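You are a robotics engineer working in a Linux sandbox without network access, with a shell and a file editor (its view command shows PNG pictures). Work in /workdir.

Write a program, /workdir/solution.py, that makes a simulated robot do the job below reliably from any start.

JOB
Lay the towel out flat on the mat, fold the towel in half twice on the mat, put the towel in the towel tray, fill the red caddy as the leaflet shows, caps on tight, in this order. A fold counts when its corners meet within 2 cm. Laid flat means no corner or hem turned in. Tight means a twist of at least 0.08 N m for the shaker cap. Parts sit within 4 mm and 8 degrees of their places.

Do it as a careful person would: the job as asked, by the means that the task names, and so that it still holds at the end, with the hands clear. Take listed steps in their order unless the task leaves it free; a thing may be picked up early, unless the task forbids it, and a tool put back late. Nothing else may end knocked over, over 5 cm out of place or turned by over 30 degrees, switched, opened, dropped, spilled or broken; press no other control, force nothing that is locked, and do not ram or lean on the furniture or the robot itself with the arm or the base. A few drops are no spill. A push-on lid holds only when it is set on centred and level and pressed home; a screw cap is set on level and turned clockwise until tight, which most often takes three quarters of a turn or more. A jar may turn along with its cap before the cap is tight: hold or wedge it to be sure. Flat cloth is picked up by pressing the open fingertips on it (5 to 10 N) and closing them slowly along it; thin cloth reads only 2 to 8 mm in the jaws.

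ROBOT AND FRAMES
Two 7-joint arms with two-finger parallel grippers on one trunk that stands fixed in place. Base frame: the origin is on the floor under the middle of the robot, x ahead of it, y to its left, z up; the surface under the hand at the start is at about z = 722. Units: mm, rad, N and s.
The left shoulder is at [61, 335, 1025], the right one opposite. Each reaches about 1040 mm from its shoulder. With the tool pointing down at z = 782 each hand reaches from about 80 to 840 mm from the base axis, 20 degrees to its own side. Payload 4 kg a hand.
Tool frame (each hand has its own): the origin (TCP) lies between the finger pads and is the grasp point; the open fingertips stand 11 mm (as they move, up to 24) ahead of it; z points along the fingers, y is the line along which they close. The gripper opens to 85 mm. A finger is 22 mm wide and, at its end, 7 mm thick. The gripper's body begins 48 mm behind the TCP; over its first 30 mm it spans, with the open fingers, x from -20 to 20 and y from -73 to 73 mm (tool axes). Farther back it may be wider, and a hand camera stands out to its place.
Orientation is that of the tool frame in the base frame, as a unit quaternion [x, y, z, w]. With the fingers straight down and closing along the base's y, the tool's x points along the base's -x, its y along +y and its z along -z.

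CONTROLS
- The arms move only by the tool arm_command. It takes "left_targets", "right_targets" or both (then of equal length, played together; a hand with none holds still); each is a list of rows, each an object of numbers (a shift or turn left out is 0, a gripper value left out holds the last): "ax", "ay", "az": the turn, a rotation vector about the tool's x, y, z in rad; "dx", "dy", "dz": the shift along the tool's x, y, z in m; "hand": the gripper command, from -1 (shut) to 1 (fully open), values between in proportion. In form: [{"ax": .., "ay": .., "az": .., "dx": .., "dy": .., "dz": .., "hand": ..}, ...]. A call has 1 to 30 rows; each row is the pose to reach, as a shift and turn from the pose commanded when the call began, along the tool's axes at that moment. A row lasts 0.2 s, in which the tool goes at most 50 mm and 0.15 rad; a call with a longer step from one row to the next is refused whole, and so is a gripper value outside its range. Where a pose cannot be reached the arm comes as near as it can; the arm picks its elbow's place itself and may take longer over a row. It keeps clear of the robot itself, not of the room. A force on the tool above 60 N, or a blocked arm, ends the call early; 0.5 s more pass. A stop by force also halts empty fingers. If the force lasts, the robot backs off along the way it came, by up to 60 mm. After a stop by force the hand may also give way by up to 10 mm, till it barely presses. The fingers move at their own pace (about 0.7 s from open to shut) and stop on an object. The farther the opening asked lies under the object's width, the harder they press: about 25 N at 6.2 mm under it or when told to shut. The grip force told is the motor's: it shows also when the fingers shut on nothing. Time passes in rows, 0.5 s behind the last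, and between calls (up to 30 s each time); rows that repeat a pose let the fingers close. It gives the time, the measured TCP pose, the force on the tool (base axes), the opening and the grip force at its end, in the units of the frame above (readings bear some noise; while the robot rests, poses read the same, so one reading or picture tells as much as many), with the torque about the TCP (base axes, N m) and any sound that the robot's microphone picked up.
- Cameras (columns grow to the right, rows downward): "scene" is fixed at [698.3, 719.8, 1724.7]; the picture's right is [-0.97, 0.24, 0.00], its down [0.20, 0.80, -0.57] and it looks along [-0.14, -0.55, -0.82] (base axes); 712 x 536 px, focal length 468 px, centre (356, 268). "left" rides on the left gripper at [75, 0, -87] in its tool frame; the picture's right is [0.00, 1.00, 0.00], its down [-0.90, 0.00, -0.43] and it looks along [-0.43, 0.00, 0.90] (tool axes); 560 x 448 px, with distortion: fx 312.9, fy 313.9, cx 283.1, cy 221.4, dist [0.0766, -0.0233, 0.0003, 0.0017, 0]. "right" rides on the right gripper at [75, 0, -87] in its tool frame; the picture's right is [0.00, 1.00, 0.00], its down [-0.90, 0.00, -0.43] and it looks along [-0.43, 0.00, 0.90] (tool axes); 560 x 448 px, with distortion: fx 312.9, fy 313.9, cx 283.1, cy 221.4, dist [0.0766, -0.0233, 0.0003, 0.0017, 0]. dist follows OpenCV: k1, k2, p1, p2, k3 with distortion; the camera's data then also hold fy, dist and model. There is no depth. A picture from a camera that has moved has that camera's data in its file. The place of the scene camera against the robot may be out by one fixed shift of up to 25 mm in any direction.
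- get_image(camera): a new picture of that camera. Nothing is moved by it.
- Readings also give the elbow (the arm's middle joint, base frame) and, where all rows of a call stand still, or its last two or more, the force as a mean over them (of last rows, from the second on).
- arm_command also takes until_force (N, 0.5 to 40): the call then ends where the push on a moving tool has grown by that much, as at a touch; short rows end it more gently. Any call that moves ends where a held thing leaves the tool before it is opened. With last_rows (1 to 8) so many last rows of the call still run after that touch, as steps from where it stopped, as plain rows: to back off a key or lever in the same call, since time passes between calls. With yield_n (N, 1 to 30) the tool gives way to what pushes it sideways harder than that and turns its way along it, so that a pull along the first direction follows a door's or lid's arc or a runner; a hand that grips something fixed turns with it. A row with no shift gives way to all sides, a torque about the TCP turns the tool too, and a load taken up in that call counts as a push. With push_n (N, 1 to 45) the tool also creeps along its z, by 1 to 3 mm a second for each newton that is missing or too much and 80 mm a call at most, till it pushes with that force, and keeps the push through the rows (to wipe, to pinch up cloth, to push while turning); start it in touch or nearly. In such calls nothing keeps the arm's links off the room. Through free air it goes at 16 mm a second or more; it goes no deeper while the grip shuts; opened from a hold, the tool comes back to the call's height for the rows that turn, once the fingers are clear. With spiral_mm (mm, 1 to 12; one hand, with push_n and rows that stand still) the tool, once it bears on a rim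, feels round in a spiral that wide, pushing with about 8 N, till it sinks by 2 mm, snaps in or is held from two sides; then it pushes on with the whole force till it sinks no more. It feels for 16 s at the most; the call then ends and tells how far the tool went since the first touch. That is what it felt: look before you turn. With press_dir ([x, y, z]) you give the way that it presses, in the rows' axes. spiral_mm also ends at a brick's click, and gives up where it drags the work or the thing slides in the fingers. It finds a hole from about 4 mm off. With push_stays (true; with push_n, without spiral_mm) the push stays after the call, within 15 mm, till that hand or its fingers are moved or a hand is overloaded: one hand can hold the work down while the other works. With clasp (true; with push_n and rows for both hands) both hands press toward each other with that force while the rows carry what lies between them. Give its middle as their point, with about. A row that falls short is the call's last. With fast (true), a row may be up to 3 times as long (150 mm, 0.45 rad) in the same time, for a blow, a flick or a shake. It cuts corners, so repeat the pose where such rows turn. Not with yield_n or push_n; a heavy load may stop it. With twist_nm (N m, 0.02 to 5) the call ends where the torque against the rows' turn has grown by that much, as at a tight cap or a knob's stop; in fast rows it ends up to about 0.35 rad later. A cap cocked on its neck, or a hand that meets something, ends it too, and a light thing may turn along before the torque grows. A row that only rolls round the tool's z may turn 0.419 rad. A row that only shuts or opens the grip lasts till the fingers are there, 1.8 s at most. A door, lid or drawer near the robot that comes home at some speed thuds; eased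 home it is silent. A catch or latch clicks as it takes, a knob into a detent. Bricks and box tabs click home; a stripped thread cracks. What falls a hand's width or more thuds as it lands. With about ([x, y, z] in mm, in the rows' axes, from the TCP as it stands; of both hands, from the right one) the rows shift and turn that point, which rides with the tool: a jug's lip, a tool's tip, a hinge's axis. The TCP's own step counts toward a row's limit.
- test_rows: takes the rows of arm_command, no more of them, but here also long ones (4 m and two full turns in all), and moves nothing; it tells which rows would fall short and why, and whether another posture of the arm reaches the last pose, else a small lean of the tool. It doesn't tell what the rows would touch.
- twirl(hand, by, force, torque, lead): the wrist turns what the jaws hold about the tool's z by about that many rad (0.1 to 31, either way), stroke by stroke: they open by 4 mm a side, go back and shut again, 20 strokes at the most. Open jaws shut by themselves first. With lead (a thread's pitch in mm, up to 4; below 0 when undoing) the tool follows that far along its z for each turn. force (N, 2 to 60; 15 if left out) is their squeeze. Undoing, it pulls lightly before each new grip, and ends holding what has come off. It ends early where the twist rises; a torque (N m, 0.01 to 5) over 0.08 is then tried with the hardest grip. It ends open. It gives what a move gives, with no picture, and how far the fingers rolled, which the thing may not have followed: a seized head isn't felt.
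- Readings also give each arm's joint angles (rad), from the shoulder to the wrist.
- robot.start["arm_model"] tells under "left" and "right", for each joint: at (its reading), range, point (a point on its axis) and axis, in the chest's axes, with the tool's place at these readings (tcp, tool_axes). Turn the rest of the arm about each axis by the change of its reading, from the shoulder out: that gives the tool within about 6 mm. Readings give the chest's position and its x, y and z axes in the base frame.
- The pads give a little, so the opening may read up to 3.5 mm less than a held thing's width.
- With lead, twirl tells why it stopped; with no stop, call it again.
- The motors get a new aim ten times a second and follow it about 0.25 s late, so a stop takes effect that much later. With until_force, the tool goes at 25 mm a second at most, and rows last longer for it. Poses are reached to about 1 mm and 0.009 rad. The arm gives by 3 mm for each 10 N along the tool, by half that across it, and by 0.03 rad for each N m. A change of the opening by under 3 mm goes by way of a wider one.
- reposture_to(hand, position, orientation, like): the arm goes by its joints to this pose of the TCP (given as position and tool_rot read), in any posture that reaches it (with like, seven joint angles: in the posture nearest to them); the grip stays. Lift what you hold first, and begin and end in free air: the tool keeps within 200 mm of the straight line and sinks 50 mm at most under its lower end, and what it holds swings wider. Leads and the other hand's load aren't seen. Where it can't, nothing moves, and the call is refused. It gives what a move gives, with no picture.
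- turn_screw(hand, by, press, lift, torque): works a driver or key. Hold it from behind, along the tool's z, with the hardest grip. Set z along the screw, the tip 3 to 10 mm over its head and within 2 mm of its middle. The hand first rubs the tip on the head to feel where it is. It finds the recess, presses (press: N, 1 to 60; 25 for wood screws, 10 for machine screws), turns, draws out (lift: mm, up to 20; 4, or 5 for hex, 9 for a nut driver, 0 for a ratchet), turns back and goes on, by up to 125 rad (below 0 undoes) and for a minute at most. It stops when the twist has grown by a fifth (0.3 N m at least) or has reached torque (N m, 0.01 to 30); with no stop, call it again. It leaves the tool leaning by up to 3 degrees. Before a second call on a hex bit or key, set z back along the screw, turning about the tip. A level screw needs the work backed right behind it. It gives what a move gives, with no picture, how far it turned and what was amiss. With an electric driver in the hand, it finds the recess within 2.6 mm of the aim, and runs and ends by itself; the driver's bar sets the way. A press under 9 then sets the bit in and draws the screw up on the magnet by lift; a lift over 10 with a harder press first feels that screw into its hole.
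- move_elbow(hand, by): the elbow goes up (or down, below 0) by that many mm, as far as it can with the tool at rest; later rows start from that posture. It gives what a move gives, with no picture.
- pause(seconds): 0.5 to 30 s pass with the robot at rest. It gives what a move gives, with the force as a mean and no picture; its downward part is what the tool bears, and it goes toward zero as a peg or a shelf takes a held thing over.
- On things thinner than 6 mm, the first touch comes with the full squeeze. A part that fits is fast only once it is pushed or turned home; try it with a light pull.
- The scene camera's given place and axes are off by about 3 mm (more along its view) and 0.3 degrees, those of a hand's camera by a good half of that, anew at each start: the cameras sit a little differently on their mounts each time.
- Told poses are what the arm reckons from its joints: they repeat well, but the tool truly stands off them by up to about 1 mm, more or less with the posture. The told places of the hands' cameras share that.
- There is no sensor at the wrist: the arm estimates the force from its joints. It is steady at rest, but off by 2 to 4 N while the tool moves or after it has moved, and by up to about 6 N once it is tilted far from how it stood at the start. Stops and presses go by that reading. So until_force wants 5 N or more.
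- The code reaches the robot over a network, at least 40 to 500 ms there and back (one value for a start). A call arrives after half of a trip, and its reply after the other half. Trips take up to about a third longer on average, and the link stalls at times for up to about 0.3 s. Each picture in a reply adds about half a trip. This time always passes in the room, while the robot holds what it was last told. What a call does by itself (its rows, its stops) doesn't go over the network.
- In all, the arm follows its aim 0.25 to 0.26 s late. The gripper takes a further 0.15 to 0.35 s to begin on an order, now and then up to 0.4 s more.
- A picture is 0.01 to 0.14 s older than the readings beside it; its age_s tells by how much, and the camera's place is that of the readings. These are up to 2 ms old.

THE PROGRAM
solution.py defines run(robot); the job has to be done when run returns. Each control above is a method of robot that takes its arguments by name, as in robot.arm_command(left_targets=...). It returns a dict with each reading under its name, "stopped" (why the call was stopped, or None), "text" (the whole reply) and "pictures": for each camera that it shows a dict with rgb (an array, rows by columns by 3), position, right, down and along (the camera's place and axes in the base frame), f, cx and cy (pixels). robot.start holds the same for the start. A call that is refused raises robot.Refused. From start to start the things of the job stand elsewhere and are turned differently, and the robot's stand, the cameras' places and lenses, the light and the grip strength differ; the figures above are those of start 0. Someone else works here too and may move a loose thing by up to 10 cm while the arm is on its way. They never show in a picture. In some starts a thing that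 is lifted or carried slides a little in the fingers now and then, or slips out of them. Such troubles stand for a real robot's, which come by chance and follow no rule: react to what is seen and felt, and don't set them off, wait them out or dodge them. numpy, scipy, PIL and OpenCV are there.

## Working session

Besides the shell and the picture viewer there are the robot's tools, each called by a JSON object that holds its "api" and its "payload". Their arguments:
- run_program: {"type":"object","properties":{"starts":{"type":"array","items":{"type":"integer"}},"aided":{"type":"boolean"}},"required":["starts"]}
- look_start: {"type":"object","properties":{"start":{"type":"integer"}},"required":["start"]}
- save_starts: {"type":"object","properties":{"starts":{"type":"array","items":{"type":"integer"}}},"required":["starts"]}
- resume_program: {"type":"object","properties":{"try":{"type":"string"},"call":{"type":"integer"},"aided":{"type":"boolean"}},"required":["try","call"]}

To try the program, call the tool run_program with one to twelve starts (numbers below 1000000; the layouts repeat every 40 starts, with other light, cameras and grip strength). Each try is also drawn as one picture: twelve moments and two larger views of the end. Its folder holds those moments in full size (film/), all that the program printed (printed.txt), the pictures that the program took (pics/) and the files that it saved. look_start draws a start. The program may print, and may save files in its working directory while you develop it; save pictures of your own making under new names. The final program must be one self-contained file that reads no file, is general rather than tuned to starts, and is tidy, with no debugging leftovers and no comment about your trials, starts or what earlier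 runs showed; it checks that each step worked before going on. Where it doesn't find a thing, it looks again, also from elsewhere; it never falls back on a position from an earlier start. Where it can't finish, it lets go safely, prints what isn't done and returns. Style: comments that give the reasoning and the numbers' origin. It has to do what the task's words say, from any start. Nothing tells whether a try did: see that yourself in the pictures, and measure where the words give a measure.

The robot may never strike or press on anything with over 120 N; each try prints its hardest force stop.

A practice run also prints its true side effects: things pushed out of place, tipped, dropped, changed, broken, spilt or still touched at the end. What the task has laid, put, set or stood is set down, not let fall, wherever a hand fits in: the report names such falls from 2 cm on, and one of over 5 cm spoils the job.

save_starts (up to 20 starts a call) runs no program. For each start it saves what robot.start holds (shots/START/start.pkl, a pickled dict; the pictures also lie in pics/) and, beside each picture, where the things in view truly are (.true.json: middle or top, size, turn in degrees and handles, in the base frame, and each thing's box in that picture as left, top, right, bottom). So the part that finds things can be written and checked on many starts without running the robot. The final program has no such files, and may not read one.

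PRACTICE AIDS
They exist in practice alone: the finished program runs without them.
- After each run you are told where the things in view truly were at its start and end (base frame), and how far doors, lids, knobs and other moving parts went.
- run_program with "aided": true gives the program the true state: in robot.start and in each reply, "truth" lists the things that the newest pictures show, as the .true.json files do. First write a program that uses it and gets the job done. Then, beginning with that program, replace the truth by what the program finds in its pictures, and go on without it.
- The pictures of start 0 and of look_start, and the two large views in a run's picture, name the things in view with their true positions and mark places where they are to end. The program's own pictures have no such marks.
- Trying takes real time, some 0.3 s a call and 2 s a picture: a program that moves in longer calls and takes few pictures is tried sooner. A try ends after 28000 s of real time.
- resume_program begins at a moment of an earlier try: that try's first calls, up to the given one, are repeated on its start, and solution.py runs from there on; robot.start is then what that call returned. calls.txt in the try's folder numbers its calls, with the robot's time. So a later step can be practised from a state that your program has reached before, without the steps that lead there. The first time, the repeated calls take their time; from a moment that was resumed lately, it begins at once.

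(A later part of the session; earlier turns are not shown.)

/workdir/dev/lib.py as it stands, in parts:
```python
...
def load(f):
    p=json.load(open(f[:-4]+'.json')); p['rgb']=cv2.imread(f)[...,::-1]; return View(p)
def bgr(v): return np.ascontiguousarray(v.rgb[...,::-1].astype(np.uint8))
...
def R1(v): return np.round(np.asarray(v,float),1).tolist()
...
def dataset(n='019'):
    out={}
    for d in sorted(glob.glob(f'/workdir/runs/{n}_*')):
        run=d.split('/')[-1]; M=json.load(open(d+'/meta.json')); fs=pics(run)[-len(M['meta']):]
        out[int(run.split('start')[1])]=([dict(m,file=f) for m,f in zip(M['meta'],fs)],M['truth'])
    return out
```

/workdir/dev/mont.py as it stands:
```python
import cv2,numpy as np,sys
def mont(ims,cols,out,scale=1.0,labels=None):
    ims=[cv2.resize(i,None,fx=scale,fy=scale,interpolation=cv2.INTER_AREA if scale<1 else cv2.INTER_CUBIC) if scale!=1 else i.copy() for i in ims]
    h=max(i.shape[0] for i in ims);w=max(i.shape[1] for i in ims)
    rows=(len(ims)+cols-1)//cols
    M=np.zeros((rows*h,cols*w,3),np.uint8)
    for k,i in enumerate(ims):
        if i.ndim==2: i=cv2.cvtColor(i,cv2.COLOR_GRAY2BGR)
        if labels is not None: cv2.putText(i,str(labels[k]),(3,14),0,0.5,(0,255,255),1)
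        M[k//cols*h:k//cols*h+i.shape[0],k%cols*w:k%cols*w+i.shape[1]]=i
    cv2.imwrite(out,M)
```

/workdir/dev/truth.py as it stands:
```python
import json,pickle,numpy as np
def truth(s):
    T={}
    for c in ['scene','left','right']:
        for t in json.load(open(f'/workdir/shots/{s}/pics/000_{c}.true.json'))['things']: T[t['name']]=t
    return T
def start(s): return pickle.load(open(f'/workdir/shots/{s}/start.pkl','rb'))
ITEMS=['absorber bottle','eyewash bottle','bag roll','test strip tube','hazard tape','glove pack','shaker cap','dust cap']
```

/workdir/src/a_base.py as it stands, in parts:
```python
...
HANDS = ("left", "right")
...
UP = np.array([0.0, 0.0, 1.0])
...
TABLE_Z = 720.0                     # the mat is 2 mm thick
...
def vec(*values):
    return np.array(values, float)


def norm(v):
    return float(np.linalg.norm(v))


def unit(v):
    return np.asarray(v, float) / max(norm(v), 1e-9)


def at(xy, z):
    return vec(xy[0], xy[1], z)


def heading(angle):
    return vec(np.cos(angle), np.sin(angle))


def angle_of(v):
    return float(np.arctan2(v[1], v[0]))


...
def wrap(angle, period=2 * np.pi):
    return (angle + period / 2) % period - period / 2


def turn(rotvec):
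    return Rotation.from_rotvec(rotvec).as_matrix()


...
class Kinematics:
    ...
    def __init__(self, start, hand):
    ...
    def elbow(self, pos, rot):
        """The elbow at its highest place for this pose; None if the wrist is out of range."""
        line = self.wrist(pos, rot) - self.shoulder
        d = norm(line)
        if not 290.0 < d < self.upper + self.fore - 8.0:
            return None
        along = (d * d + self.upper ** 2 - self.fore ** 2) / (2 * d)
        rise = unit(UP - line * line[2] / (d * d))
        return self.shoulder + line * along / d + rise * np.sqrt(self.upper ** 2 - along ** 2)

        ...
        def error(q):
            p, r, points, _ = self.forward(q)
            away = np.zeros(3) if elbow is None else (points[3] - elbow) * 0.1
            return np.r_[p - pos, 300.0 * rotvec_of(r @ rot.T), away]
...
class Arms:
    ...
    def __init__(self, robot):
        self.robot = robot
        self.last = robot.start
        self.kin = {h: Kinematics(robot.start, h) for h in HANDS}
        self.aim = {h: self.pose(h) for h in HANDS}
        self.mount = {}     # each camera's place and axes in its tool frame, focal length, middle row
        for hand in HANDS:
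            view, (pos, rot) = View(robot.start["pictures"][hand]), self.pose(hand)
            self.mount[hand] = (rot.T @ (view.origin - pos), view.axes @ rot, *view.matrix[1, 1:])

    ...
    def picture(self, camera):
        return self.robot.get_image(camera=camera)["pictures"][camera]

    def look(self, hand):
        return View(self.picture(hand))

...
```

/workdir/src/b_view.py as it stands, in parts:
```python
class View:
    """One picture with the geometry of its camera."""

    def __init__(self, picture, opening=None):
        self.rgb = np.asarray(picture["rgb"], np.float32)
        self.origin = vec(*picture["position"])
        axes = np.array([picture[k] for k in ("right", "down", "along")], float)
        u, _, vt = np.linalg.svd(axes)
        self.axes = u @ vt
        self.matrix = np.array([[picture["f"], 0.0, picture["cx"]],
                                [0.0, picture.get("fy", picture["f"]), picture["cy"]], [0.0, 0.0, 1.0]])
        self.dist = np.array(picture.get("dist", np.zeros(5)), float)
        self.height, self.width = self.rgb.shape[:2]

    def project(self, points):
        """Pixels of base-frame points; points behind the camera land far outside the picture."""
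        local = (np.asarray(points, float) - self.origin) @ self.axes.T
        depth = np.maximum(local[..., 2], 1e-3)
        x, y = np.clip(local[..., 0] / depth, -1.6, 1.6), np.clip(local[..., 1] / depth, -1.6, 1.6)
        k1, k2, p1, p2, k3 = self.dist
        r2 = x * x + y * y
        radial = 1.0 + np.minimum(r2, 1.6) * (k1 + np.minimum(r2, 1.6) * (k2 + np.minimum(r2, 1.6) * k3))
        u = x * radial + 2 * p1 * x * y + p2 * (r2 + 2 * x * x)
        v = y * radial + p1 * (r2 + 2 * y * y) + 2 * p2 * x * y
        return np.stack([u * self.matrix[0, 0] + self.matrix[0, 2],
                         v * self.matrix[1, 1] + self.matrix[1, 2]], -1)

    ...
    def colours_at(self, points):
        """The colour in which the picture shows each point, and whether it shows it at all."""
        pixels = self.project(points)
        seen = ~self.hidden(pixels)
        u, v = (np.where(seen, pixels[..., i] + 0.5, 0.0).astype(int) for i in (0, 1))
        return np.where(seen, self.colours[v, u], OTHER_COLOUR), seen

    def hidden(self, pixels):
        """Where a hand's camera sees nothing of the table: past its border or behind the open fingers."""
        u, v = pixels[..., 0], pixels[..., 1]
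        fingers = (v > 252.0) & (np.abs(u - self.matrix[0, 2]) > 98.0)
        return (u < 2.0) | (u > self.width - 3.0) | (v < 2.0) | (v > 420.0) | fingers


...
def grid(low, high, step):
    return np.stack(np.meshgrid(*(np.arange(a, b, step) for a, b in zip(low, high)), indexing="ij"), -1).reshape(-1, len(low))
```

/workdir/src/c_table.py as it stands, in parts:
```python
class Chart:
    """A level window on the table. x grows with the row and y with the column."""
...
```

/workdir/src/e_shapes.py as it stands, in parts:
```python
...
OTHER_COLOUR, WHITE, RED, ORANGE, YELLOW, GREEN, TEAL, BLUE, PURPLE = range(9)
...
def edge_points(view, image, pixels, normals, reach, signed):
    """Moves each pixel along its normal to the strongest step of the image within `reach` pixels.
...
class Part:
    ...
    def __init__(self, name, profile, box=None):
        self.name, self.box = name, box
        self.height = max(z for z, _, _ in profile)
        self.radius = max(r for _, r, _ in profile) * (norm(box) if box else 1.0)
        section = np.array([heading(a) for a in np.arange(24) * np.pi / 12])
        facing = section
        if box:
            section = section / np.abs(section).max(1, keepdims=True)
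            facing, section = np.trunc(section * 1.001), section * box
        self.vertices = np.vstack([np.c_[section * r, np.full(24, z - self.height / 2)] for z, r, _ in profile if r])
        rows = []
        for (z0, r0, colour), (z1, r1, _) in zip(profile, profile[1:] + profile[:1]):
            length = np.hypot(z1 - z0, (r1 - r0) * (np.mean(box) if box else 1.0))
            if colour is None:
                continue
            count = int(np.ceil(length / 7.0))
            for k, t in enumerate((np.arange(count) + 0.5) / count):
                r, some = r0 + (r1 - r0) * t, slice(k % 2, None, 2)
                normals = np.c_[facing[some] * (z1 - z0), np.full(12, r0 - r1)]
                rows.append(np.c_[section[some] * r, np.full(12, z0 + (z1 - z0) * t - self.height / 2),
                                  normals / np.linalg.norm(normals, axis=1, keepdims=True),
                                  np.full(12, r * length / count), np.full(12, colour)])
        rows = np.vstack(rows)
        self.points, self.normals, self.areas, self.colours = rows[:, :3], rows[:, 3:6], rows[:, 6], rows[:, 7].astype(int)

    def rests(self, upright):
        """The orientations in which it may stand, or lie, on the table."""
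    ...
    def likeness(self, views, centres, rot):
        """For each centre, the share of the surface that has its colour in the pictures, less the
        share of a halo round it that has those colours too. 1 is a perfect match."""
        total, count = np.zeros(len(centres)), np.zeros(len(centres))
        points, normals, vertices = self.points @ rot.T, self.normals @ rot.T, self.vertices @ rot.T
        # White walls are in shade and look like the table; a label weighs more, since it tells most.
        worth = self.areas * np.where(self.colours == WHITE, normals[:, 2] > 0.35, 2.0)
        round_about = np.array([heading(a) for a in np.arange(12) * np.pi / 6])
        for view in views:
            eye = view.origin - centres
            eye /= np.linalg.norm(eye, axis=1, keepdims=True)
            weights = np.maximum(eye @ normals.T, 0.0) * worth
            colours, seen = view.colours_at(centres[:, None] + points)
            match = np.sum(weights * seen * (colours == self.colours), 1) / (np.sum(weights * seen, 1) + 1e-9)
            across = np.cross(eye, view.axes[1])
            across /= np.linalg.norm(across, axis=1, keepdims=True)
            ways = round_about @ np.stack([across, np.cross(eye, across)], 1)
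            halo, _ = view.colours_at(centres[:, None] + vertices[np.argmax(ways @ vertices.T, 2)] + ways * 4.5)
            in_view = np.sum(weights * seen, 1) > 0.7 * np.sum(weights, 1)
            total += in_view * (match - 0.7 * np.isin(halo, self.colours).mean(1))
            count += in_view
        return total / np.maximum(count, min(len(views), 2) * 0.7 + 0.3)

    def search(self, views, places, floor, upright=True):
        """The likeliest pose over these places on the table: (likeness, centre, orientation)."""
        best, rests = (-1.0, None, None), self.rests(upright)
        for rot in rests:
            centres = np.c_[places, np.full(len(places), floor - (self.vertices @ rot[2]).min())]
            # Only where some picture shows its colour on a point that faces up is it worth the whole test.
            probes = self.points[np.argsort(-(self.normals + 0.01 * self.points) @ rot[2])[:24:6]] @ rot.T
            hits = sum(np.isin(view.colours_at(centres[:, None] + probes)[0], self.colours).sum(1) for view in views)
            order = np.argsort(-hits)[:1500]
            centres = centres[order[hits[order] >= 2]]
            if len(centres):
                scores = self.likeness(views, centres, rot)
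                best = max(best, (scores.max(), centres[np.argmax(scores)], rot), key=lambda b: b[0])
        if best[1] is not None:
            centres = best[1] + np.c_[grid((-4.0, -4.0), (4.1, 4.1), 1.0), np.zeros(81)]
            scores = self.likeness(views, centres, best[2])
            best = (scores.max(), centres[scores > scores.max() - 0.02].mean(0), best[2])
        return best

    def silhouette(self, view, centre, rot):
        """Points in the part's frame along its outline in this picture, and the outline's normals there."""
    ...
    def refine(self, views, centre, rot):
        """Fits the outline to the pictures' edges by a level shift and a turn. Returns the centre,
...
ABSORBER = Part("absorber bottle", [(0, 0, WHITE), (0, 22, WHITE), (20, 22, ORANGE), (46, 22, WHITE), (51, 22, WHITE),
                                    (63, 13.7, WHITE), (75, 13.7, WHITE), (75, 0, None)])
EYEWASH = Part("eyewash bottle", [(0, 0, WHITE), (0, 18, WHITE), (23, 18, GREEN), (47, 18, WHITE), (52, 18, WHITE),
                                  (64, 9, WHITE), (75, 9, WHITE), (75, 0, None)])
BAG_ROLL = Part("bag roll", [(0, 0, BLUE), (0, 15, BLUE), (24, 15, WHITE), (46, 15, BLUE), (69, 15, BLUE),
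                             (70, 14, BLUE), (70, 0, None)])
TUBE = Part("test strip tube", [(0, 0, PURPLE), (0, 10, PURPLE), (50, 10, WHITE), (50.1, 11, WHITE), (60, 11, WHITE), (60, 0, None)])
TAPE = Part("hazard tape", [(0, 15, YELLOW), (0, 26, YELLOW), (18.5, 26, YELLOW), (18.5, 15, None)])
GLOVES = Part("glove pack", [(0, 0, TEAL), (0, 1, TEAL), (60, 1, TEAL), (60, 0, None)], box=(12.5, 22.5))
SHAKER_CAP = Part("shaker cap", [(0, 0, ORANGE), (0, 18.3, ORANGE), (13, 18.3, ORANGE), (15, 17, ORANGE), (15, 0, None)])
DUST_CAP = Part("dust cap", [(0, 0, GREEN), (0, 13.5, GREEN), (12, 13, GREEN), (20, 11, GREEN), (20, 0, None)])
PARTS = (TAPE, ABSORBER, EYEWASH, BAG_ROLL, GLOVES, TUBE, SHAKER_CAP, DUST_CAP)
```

View /workdir/dev/a.png

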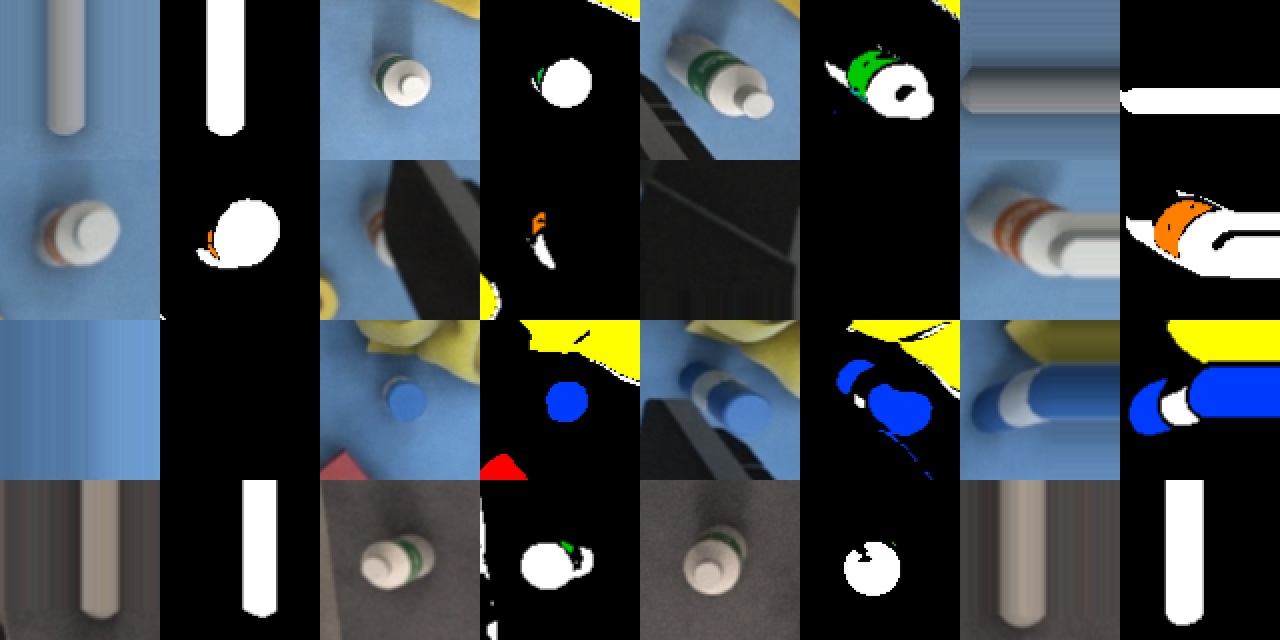

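```bash
cd /workdir && python3 - <<'E'
s=open('src/e_shapes.py').read()
s=s.replace("""rows[:, 6], rows[:, 7].astype(int)
""","""rows[:, 6], rows[:, 7].astype(int)
        self.paints = np.setdiff1d(self.colours, [OTHER_COLOUR])
""")
s=s.replace("np.isin(halo, self.colours)","np.isin(halo, self.paints)").replace("probes)[0], self.colours).sum(1)","probes)[0], self.paints).sum(1)")
s=s.replace("(18.5, 26, YELLOW), (18.5, 15, None)])","(18.5, 26, YELLOW), (18.5, 15, None),\n                            (18.5, 9, OTHER_COLOUR), (18.5, 0, None)])")
s=s.replace("""        # White walls are in shade and look like the table; a label weighs more, since it tells most.
        worth = self.areas * np.where(self.colours == WHITE, normals[:, 2] > 0.35, 2.0)
""","""        # White walls are in shade and look like the table. A label tells more than white does, and
        # its hole is all that tells the tape from the towel.
        worth = self.areas * np.select([self.colours == WHITE, self.colours == OTHER_COLOUR], [normals[:, 2] > 0.35, 8.0], 2.0)
""")
s=s.replace("(self.normals + 0.01 * self.points) @ rot[2])[:24:6]] @ rot.T","(self.normals + 0.01 * self.points) @ rot[2])[:24:5]] @ rot.T")
open('src/e_shapes.py','w').write(s)

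s=open('src/b_view.py').read()
s=s.replace("def __init__(self, picture, opening=None):","def __init__(self, picture):")
s=s.replace('''    def project(self, points):''','''    def corrected(self, error):
        """The same picture with the camera shifted (mm) and turned (mm at 300 mm) in its own axes."""
        view = copy.copy(self)
        view.origin, view.axes = self.origin + error[:3] @ self.axes, turn(error[3:] / 300.0) @ self.axes
        return view

    def project(self, points):''',1)
open('src/b_view.py','w').write(s)
s=open('src/a_base.py').read()
s=s.replace("        self.mount = {} ","        self.camera_error = {h: np.zeros(6) for h in HANDS}\n        self.mount = {} ")
s=s.replace("return View(self.picture(hand))","return View(self.picture(hand)).corrected(self.camera_error[hand])")
s=s.replace("if not 290.0 < d <","if not 265.0 < d <")
open('src/a_base.py','w').write(s)
E
cat > src/f_caddy.py <<'E'


# The caddy in its own frame: x along it, y toward the back row, z up from its foot. Measured by
# fitting pictures from several sides; the pockets are about 1.5 mm wider than their parts.
CADDY_FLOOR, CADDY_TOP = 4.0, 24.0
PLACES = {TAPE: (-58.0, -28.0), ABSORBER: (-52.0, 28.0), EYEWASH: (12.0, 28.0), BAG_ROLL: (64.0, 28.0),
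          GLOVES: (14.0, -28.5), TUBE: (66.0, -28.0)}
POCKET_RADII = {ABSORBER: 22.8, EYEWASH: 18.7, BAG_ROLL: 15.8, TUBE: 10.8}
BOTTLE_OF = {SHAKER_CAP: ABSORBER, DUST_CAP: EYEWASH}
BLOCKS = (((-90.0, 2.0), (90.0, 60.0), CADDY_TOP), ((42.0, -60.0), (90.0, 2.0), CADDY_TOP),
          ((-3.0, -56.0), (31.0, -2.0), 20.0), ((-90.0, -60.0), (42.0, 2.0), CADDY_FLOOR))


def caddy_edges(filled):
    """Points along the edges of the caddy's upper faces, and the level way out over each edge."""
    rows = []
    for a, b, z in (((90, 60), (-90, 60), CADDY_TOP), ((-90, 60), (-90, 2), CADDY_TOP), ((-90, 2), (-10, 2), CADDY_TOP),
                    ((42, 2), (42, -60), CADDY_TOP), ((42, -60), (90, -60), CADDY_TOP), ((90, -60), (90, 60), CADDY_TOP),
                    ((-90, -15), (-90, -60), CADDY_FLOOR), ((-90, -60), (-10, -60), CADDY_FLOOR)):
        a, b = at(a, z), at(b, z)
        rows += [np.r_[p, np.cross(unit(b - a), UP)] for p in np.linspace(a, b, int(norm(b - a) / 4.0))[1:-1]]
    for part, radius in POCKET_RADII.items():
        if part not in filled:
            ways = [at(heading(a), 0.0) for a in np.arange(32) * np.pi / 16]
            rows += [np.r_[at(PLACES[part], CADDY_TOP) + way * radius, -way] for way in ways]
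    return np.array(rows)[:, :3], np.array(rows)[:, 3:]


def fit_caddy(views, pose, filled=(), calibrate=False):
    """Fits the caddy's edges, at each of which the red gets weaker. With `calibrate` the camera's error
    is fitted too: it turns with the hand from picture to picture, while the caddy stays.
    Returns the pose, the share of the edges that were found, and that error."""
    points, outward = caddy_edges(filled)
    redness = [v.rgb[..., 0] - 0.5 * (v.rgb[..., 1] + v.rgb[..., 2]) for v in views]
    # Pixels of misfit per unit of each unknown: the caddy stands on the table, or at most 2 mm higher
    # on the mat, and a camera is a few mm off.
    doubt = np.r_[0.0, 0.0, 1.0, 0.5, 0.5, 0.0, np.full(3, 0.4), np.full(3, 0.8)] if calibrate else vec(0, 0, 3, 3, 3, 0)

    def posed(x):
        return pose[0] + x[:3], turn(x[3:6] / 100.0) @ pose[1], [v.corrected(x[6:]) if calibrate else v for v in views]
    x = np.zeros(len(doubt))
    for reach in (9.0, 6.0, 4.0, 2.0, 2.0):
        pos, rot, now = posed(x)
        marks = []
        for view, image in zip(now, redness):
            edges = pos + points @ rot.T
            pixels = view.project(edges)
            along = view.project(edges + np.cross(UP, outward) @ rot.T) - pixels
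            normals = np.c_[-along[:, 1], along[:, 0]] / (np.linalg.norm(along, axis=1, keepdims=True) + 1e-9)
            found, steps = edge_points(view, image, pixels, normals, reach, True)
            marks.append((found, normals, steps > 8.0, ~view.hidden(pixels)))

        def misfit(x):
            pos, rot, now = posed(x)
            return np.concatenate([np.sum((view.project(pos + points @ rot.T) - found) * normals, 1)[strong]
                                   for view, (found, normals, strong, _) in zip(now, marks)])
        # The pull of the doubts must not fade as that of outlying edges does.
        weights = 1.0 / np.sqrt(1.0 + (misfit(x) / (0.5 * reach)) ** 2)
        for _ in range(2):
            x = least_squares(lambda x: np.r_[misfit(x) * weights, x * (doubt + 0.01)], x, max_nfev=6).x
            weights = 1.0 / np.sqrt(1.0 + (misfit(x) / (0.2 * reach)) ** 2)
    share = np.sum(np.abs(misfit(x)) < 1.0) / max(sum(mark[3].sum() for mark in marks), 0.6 * len(points))
    return posed(x)[:2], float(share), x[6:]


def find_caddy(views, filled=()):
    """The caddy's pose from the red patch in the pictures, or None. Of the two ways round that the
    patch allows, the one with more edges wins."""
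    chart = Chart((100.0, -200.0), (1050.0, 850.0), 2.0)
    points = np.dstack([chart.xy, np.full(chart.xy.shape[:2], TABLE_Z + 18.0)])
    patches = []
    for view in views:
        colours, seen = view.colours_at(points)
        labels, count = ndimage.label(ndimage.binary_closing(colours == RED, iterations=2))
        if count:
            patch = labels == 1 + np.argmax(np.bincount(labels.ravel())[1:])
            if seen[ndimage.binary_dilation(patch, iterations=2)].all():
                middle, size, angle = cv2.minAreaRect(chart.xy[patch].astype(np.float32))
                patches.append((norm(np.sort(size) - (120.0, 180.0)), view, middle, np.radians(angle + 90.0 * (size[0] < size[1]))))
    if not patches:
        return None
    off, view, middle, yaw = min(patches, key=lambda patch: patch[0])
    fits = [fit_caddy([view], (at(middle, TABLE_Z + 0.5), turn(UP * (yaw + flip))), filled) for flip in (0.0, np.pi)]
    pose, share, _ = max(fits, key=lambda fit: fit[1])
    return pose if off < 35.0 and share > 0.4 else None
E
cat > dev/t2.py <<'E'
from lib import *
import time
D=dataset()
for s,(M,T) in D.items():
    t0=time.time(); c=T['spill kit caddy']
    V=[load(m['file']) for m in M if m['hand']=='left' and m['tag']=='survey']; p=find_caddy(V)
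    def e(p): return R1(np.r_[p[0]-at(c['centre'],c['centre'][2]-16),np.degrees(wrap(angle_of(p[1][:,0])-np.radians(c['yaw'])))]) if p else None
    W=[load(m['file']) for m in M if m['tag']=='caddy']
    q,sh,err=fit_caddy(W,p,(),True)
    W=[w.corrected(err) for w in W]
    out=[]
    for P in PARTS:
        ms=[m for m in M if m['tag']==P.name]
        if not ms: continue
        vs=[load(m['file']).corrected(err) for m in ms]; t=T[P.name]
        sc,cc,r=P.search(vs,grid(vec(*t['centre'][:2])-60,vec(*t['centre'][:2])+60,4.0),t['foot_top_z'][0])
        if cc is None: continue
        c1,r1,s1=P.refine(vs[:1],cc,r); c2,r2,s2=P.refine(vs[1:],cc,r)
        out.append('%d,%d,%d %.1f,%.1f'%(sc*100,s1*100,s2*100,norm((c1-t['centre'])[:2]),norm(c1-c2)))
    print(s,e(p),e(q),round(sh,2),R1(err),'%.1fs'%(time.time()-t0)); print('    ',' | '.join(out))
E
cd dev; python3 t2.py | sed 's/, /,/g'
```

```text
107 [0.6,1.6,-1.4,0.6] [-0.6,-1.0,-0.1,0.5] 1.0 [0.8,0.7,-0.6,-0.1,-0.7,-0.2] 1.3s
     94,55,68 0.8,2.8 | 84,100,75 0.6,0.7 | 83,100,78 1.4,1.5 | 65,96,80 0.9,1.4 | 74,85,61 1.2,0.2 | 88,100,93 0.9,0.8 | 99,100,83 1.3,2.4 | 99,100,86 2.8,1.6
117 [0.2,-2.0,-1.3,-0.3] [0.5,-0.6,0.3,-0.2] 1.0 [-0.2,-0.7,-0.6,0.5,0.8,0.3] 1.5s
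     99,55,75 2.3,2.5 | 81,100,80 1.3,0.7 | 86,100,78 1.4,0.8 | 27,28,30 20.8,2.2 | 95,100,98 1.0,0.3 | 88,100,93 1.0,0.3 | 99,100,81 1.0,1.8 | 98,98,80 2.2,0.3
123 [-0.8,-1.7,0.5,-0.0] [0.7,-0.8,0.9,-0.0] 1.0 [0.1,-1.1,-1.3,-0.4,0.3,0.2] 1.3s
     97,50,66 2.4,3.3 | 84,100,73 1.7,0.5 | 85,100,88 1.2,0.4 | 92,100,76 2.1,0.4 | 90,100,98 1.4,0.5 | 99,100,80 2.2,2.1 | 99,96,88 2.4,1.1
140 [1.6,0.5,-1.5,-0.1] [1.3,-1.0,0.0,-0.0] 1.0 [0.7,-0.4,-1.7,0.9,-0.5,0.4] 1.2s
     96,61,66 2.3,2.2 | 82,100,81 1.5,0.5 | 87,100,95 1.5,0.5 | 76,98,95 1.6,1.2 | 94,100,78 1.1,0.5 | 87,100,95 2.1,0.2 | 99,100,81 1.6,2.3 | 15,63,61 1.6,3.6
40 [2.2,1.1,0.7,-0.8] [-1.3,0.5,1.4,-0.3] 0.93 [0.8,0.9,1.3,1.7,0.1,0.9] 1.4s
     93,56,65 1.5,2.5 | 73,98,71 0.4,2.0 | 76,100,85 1.1,0.6 | 78,96,88 2.4,1.6 | 92,98,86 2.2,0.4 | 89,100,95 2.2,0.9 | 99,100,80 1.9,1.9 | 97,93,73 3.5,1.1
41 [-1.8,3.1,-1.4,0.7] [-0.4,1.1,1.2,0.6] 0.98 [-0.8,-1.4,-2.7,0.8,-1.0,0.2] 1.6s
     98,46,65 1.5,3.1 | 83,70,73 1.4,2.5 | 84,100,78 1.5,0.6 | 70,100,88 0.6,1.3 | 91,100,100 0.6,0.5 | 90,100,91 0.9,0.2 | 99,100,86 1.5,1.7 | 93,100,91 0.4,0.6
53 [-0.8,3.0,0.6,0.7] [-0.6,0.8,2.0,0.9] 1.0 [0.9,0.9,-0.8,-0.6,-1.0,1.2] 1.4s
     88,50,66 1.1,3.4 | 80,96,78 0.9,1.0 | 75,100,73 1.4,1.3 | 62,98,90 2.0,0.5 | 90,100,98 1.0,0.2 | 89,100,96 0.8,0.3 | 99,100,85 1.1,2.2 | 99,100,86 1.7,0.8
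65 [-0.9,1.3,-1.5,-0.2] [0.1,0.6,0.5,-0.1] 0.98 [-0.6,0.4,-3.3,0.6,-0.6,0.3] 1.3s
     99,48,65 1.5,4.2 | 78,100,76 1.0,0.9 | 86,100,78 0.7,0.4 | 83,98,91 0.2,1.1 | 97,95,88 0.6,0.8 | 90,100,96 0.4,0.7 | 99,100,81 1.1,2.0 | 99,96,78 1.0,0.3
72 [-2.4,1.4,0.0,0.5] [-0.9,0.8,0.5,0.6] 1.0 [1.8,0.1,-2.4,0.2,0.2,0.5] 1.6s
     87,65,68 1.1,2.3 | 83,100,83 1.3,0.5 | 88,100,85 1.3,0.8 | 68,100,93 2.1,1.4 | 90,100,100 1.2,0.6 | 92,100,98 0.7,0.2 | 96,100,83 1.2,2.4 | 99,83,88 1.5,0.2
74 [4.7,2.3,0.6,-0.0] [1.8,1.4,-0.3,-0.2] 0.99 [0.9,-0.5,0.1,1.7,-0.6,0.1] 1.3s
     97,55,63 3.1,2.6 | 74,100,81 2.4,0.3 | 81,100,76 2.5,0.4 | 84,85,60 4.5,0.6 | 89,100,96 2.6,0.2 | 92,100,98 3.1,0.6 | 99,100,73 2.1,0.9 | 99,95,81 1.4,0.3
86 [0.5,-1.7,-1.4,-0.1] [1.1,-1.1,-0.9,-0.1] 1.0 [-1.3,-0.9,0.5,0.2,-0.3,0.1] 1.3s
     99,71,70 1.1,1.0 | 84,100,93 0.5,0.7 | 77,100,81 1.2,0.7 | 66,98,86 1.3,1.3 | 90,100,76 1.1,1.2 | 89,100,95 1.4,0.6 | 99,100,78 0.8,1.7 | 98,88,70 1.2,1.5
94 [2.5,-1.4,-1.4,0.1] [-0.7,-0.3,0.1,0.1] 0.99 [-1.7,0.9,-1.7,1.4,-0.3,0.3] 1.8s
     99,55,66 1.6,2.5 | 85,100,80 2.5,1.1 | 80,100,88 0.6,0.9 | 68,98,93 1.9,0.8 | 96,100,63 1.9,0.3 | 77,90,93 0.8,0.4 | 99,100,78 0.7,2.4 | 99,95,85 2.6,1.8
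```

```bash
cd /workdir && cat > dev/t3.py <<'E'
from lib import *
D=dataset(); R={P.name:[] for P in PARTS}; ims=[]
for s,(M,T) in D.items():
    c=T['spill kit caddy']; W=[load(m['file']) for m in M if m['tag']=='caddy']
    q,sh,err=fit_caddy(W,(at(c['centre'],720.5),turn(UP*np.radians(c['yaw']))),(),True)
    for P in PARTS:
        ms=[m for m in M if m['tag']==P.name]
        if not ms: continue
        vs=[load(m['file']).corrected(err) for m in ms]; t=T[P.name]; v=vs[0]
        c1,r1,s1=P.refine([v],at(t['centre'],t['foot_top_z'][0]+P.height/2),turn(UP*np.radians(t['yaw'])))
        p,n=P.silhouette(v,c1,r1); px=v.project(c1+p@r1.T); f,st=edge_points(v,v.rgb,px,n,4.0,False)
        R[P.name].append(np.median(np.sum((f-px)*n,1))*norm(v.origin-c1-UP*P.height*0.3)/313)
        if s in (65,72):
          for v in vs:
            im=cv2.resize(bgr(v),None,fx=2,fy=2,interpolation=cv2.INTER_CUBIC); p,n=P.silhouette(v,c1,r1)
            for z in v.project(c1+p@r1.T): cv2.circle(im,(int(z[0]*2+1),int(z[1]*2+1)),1,(0,0,255),-1)
            ims.append(cv2.getRectSubPix(im,(200,200),tuple(map(float,v.project(c1)*2))))
for k,v in R.items(): print(k,R1([np.median(v),np.std(v)]))
mont(ims[:16],8,'a.png')
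E
cd dev; python3 t3.py
```

```text
hazard tape [1.0, 0.2]
absorber bottle [0.5, 0.1]
eyewash bottle [0.4, 0.1]
bag roll [-0.6, 0.5]
glove pack [-0.2, 0.2]
test strip tube [-0.4, 0.1]
shaker cap [0.0, 0.1]
dust cap [-0.4, 0.3]
```

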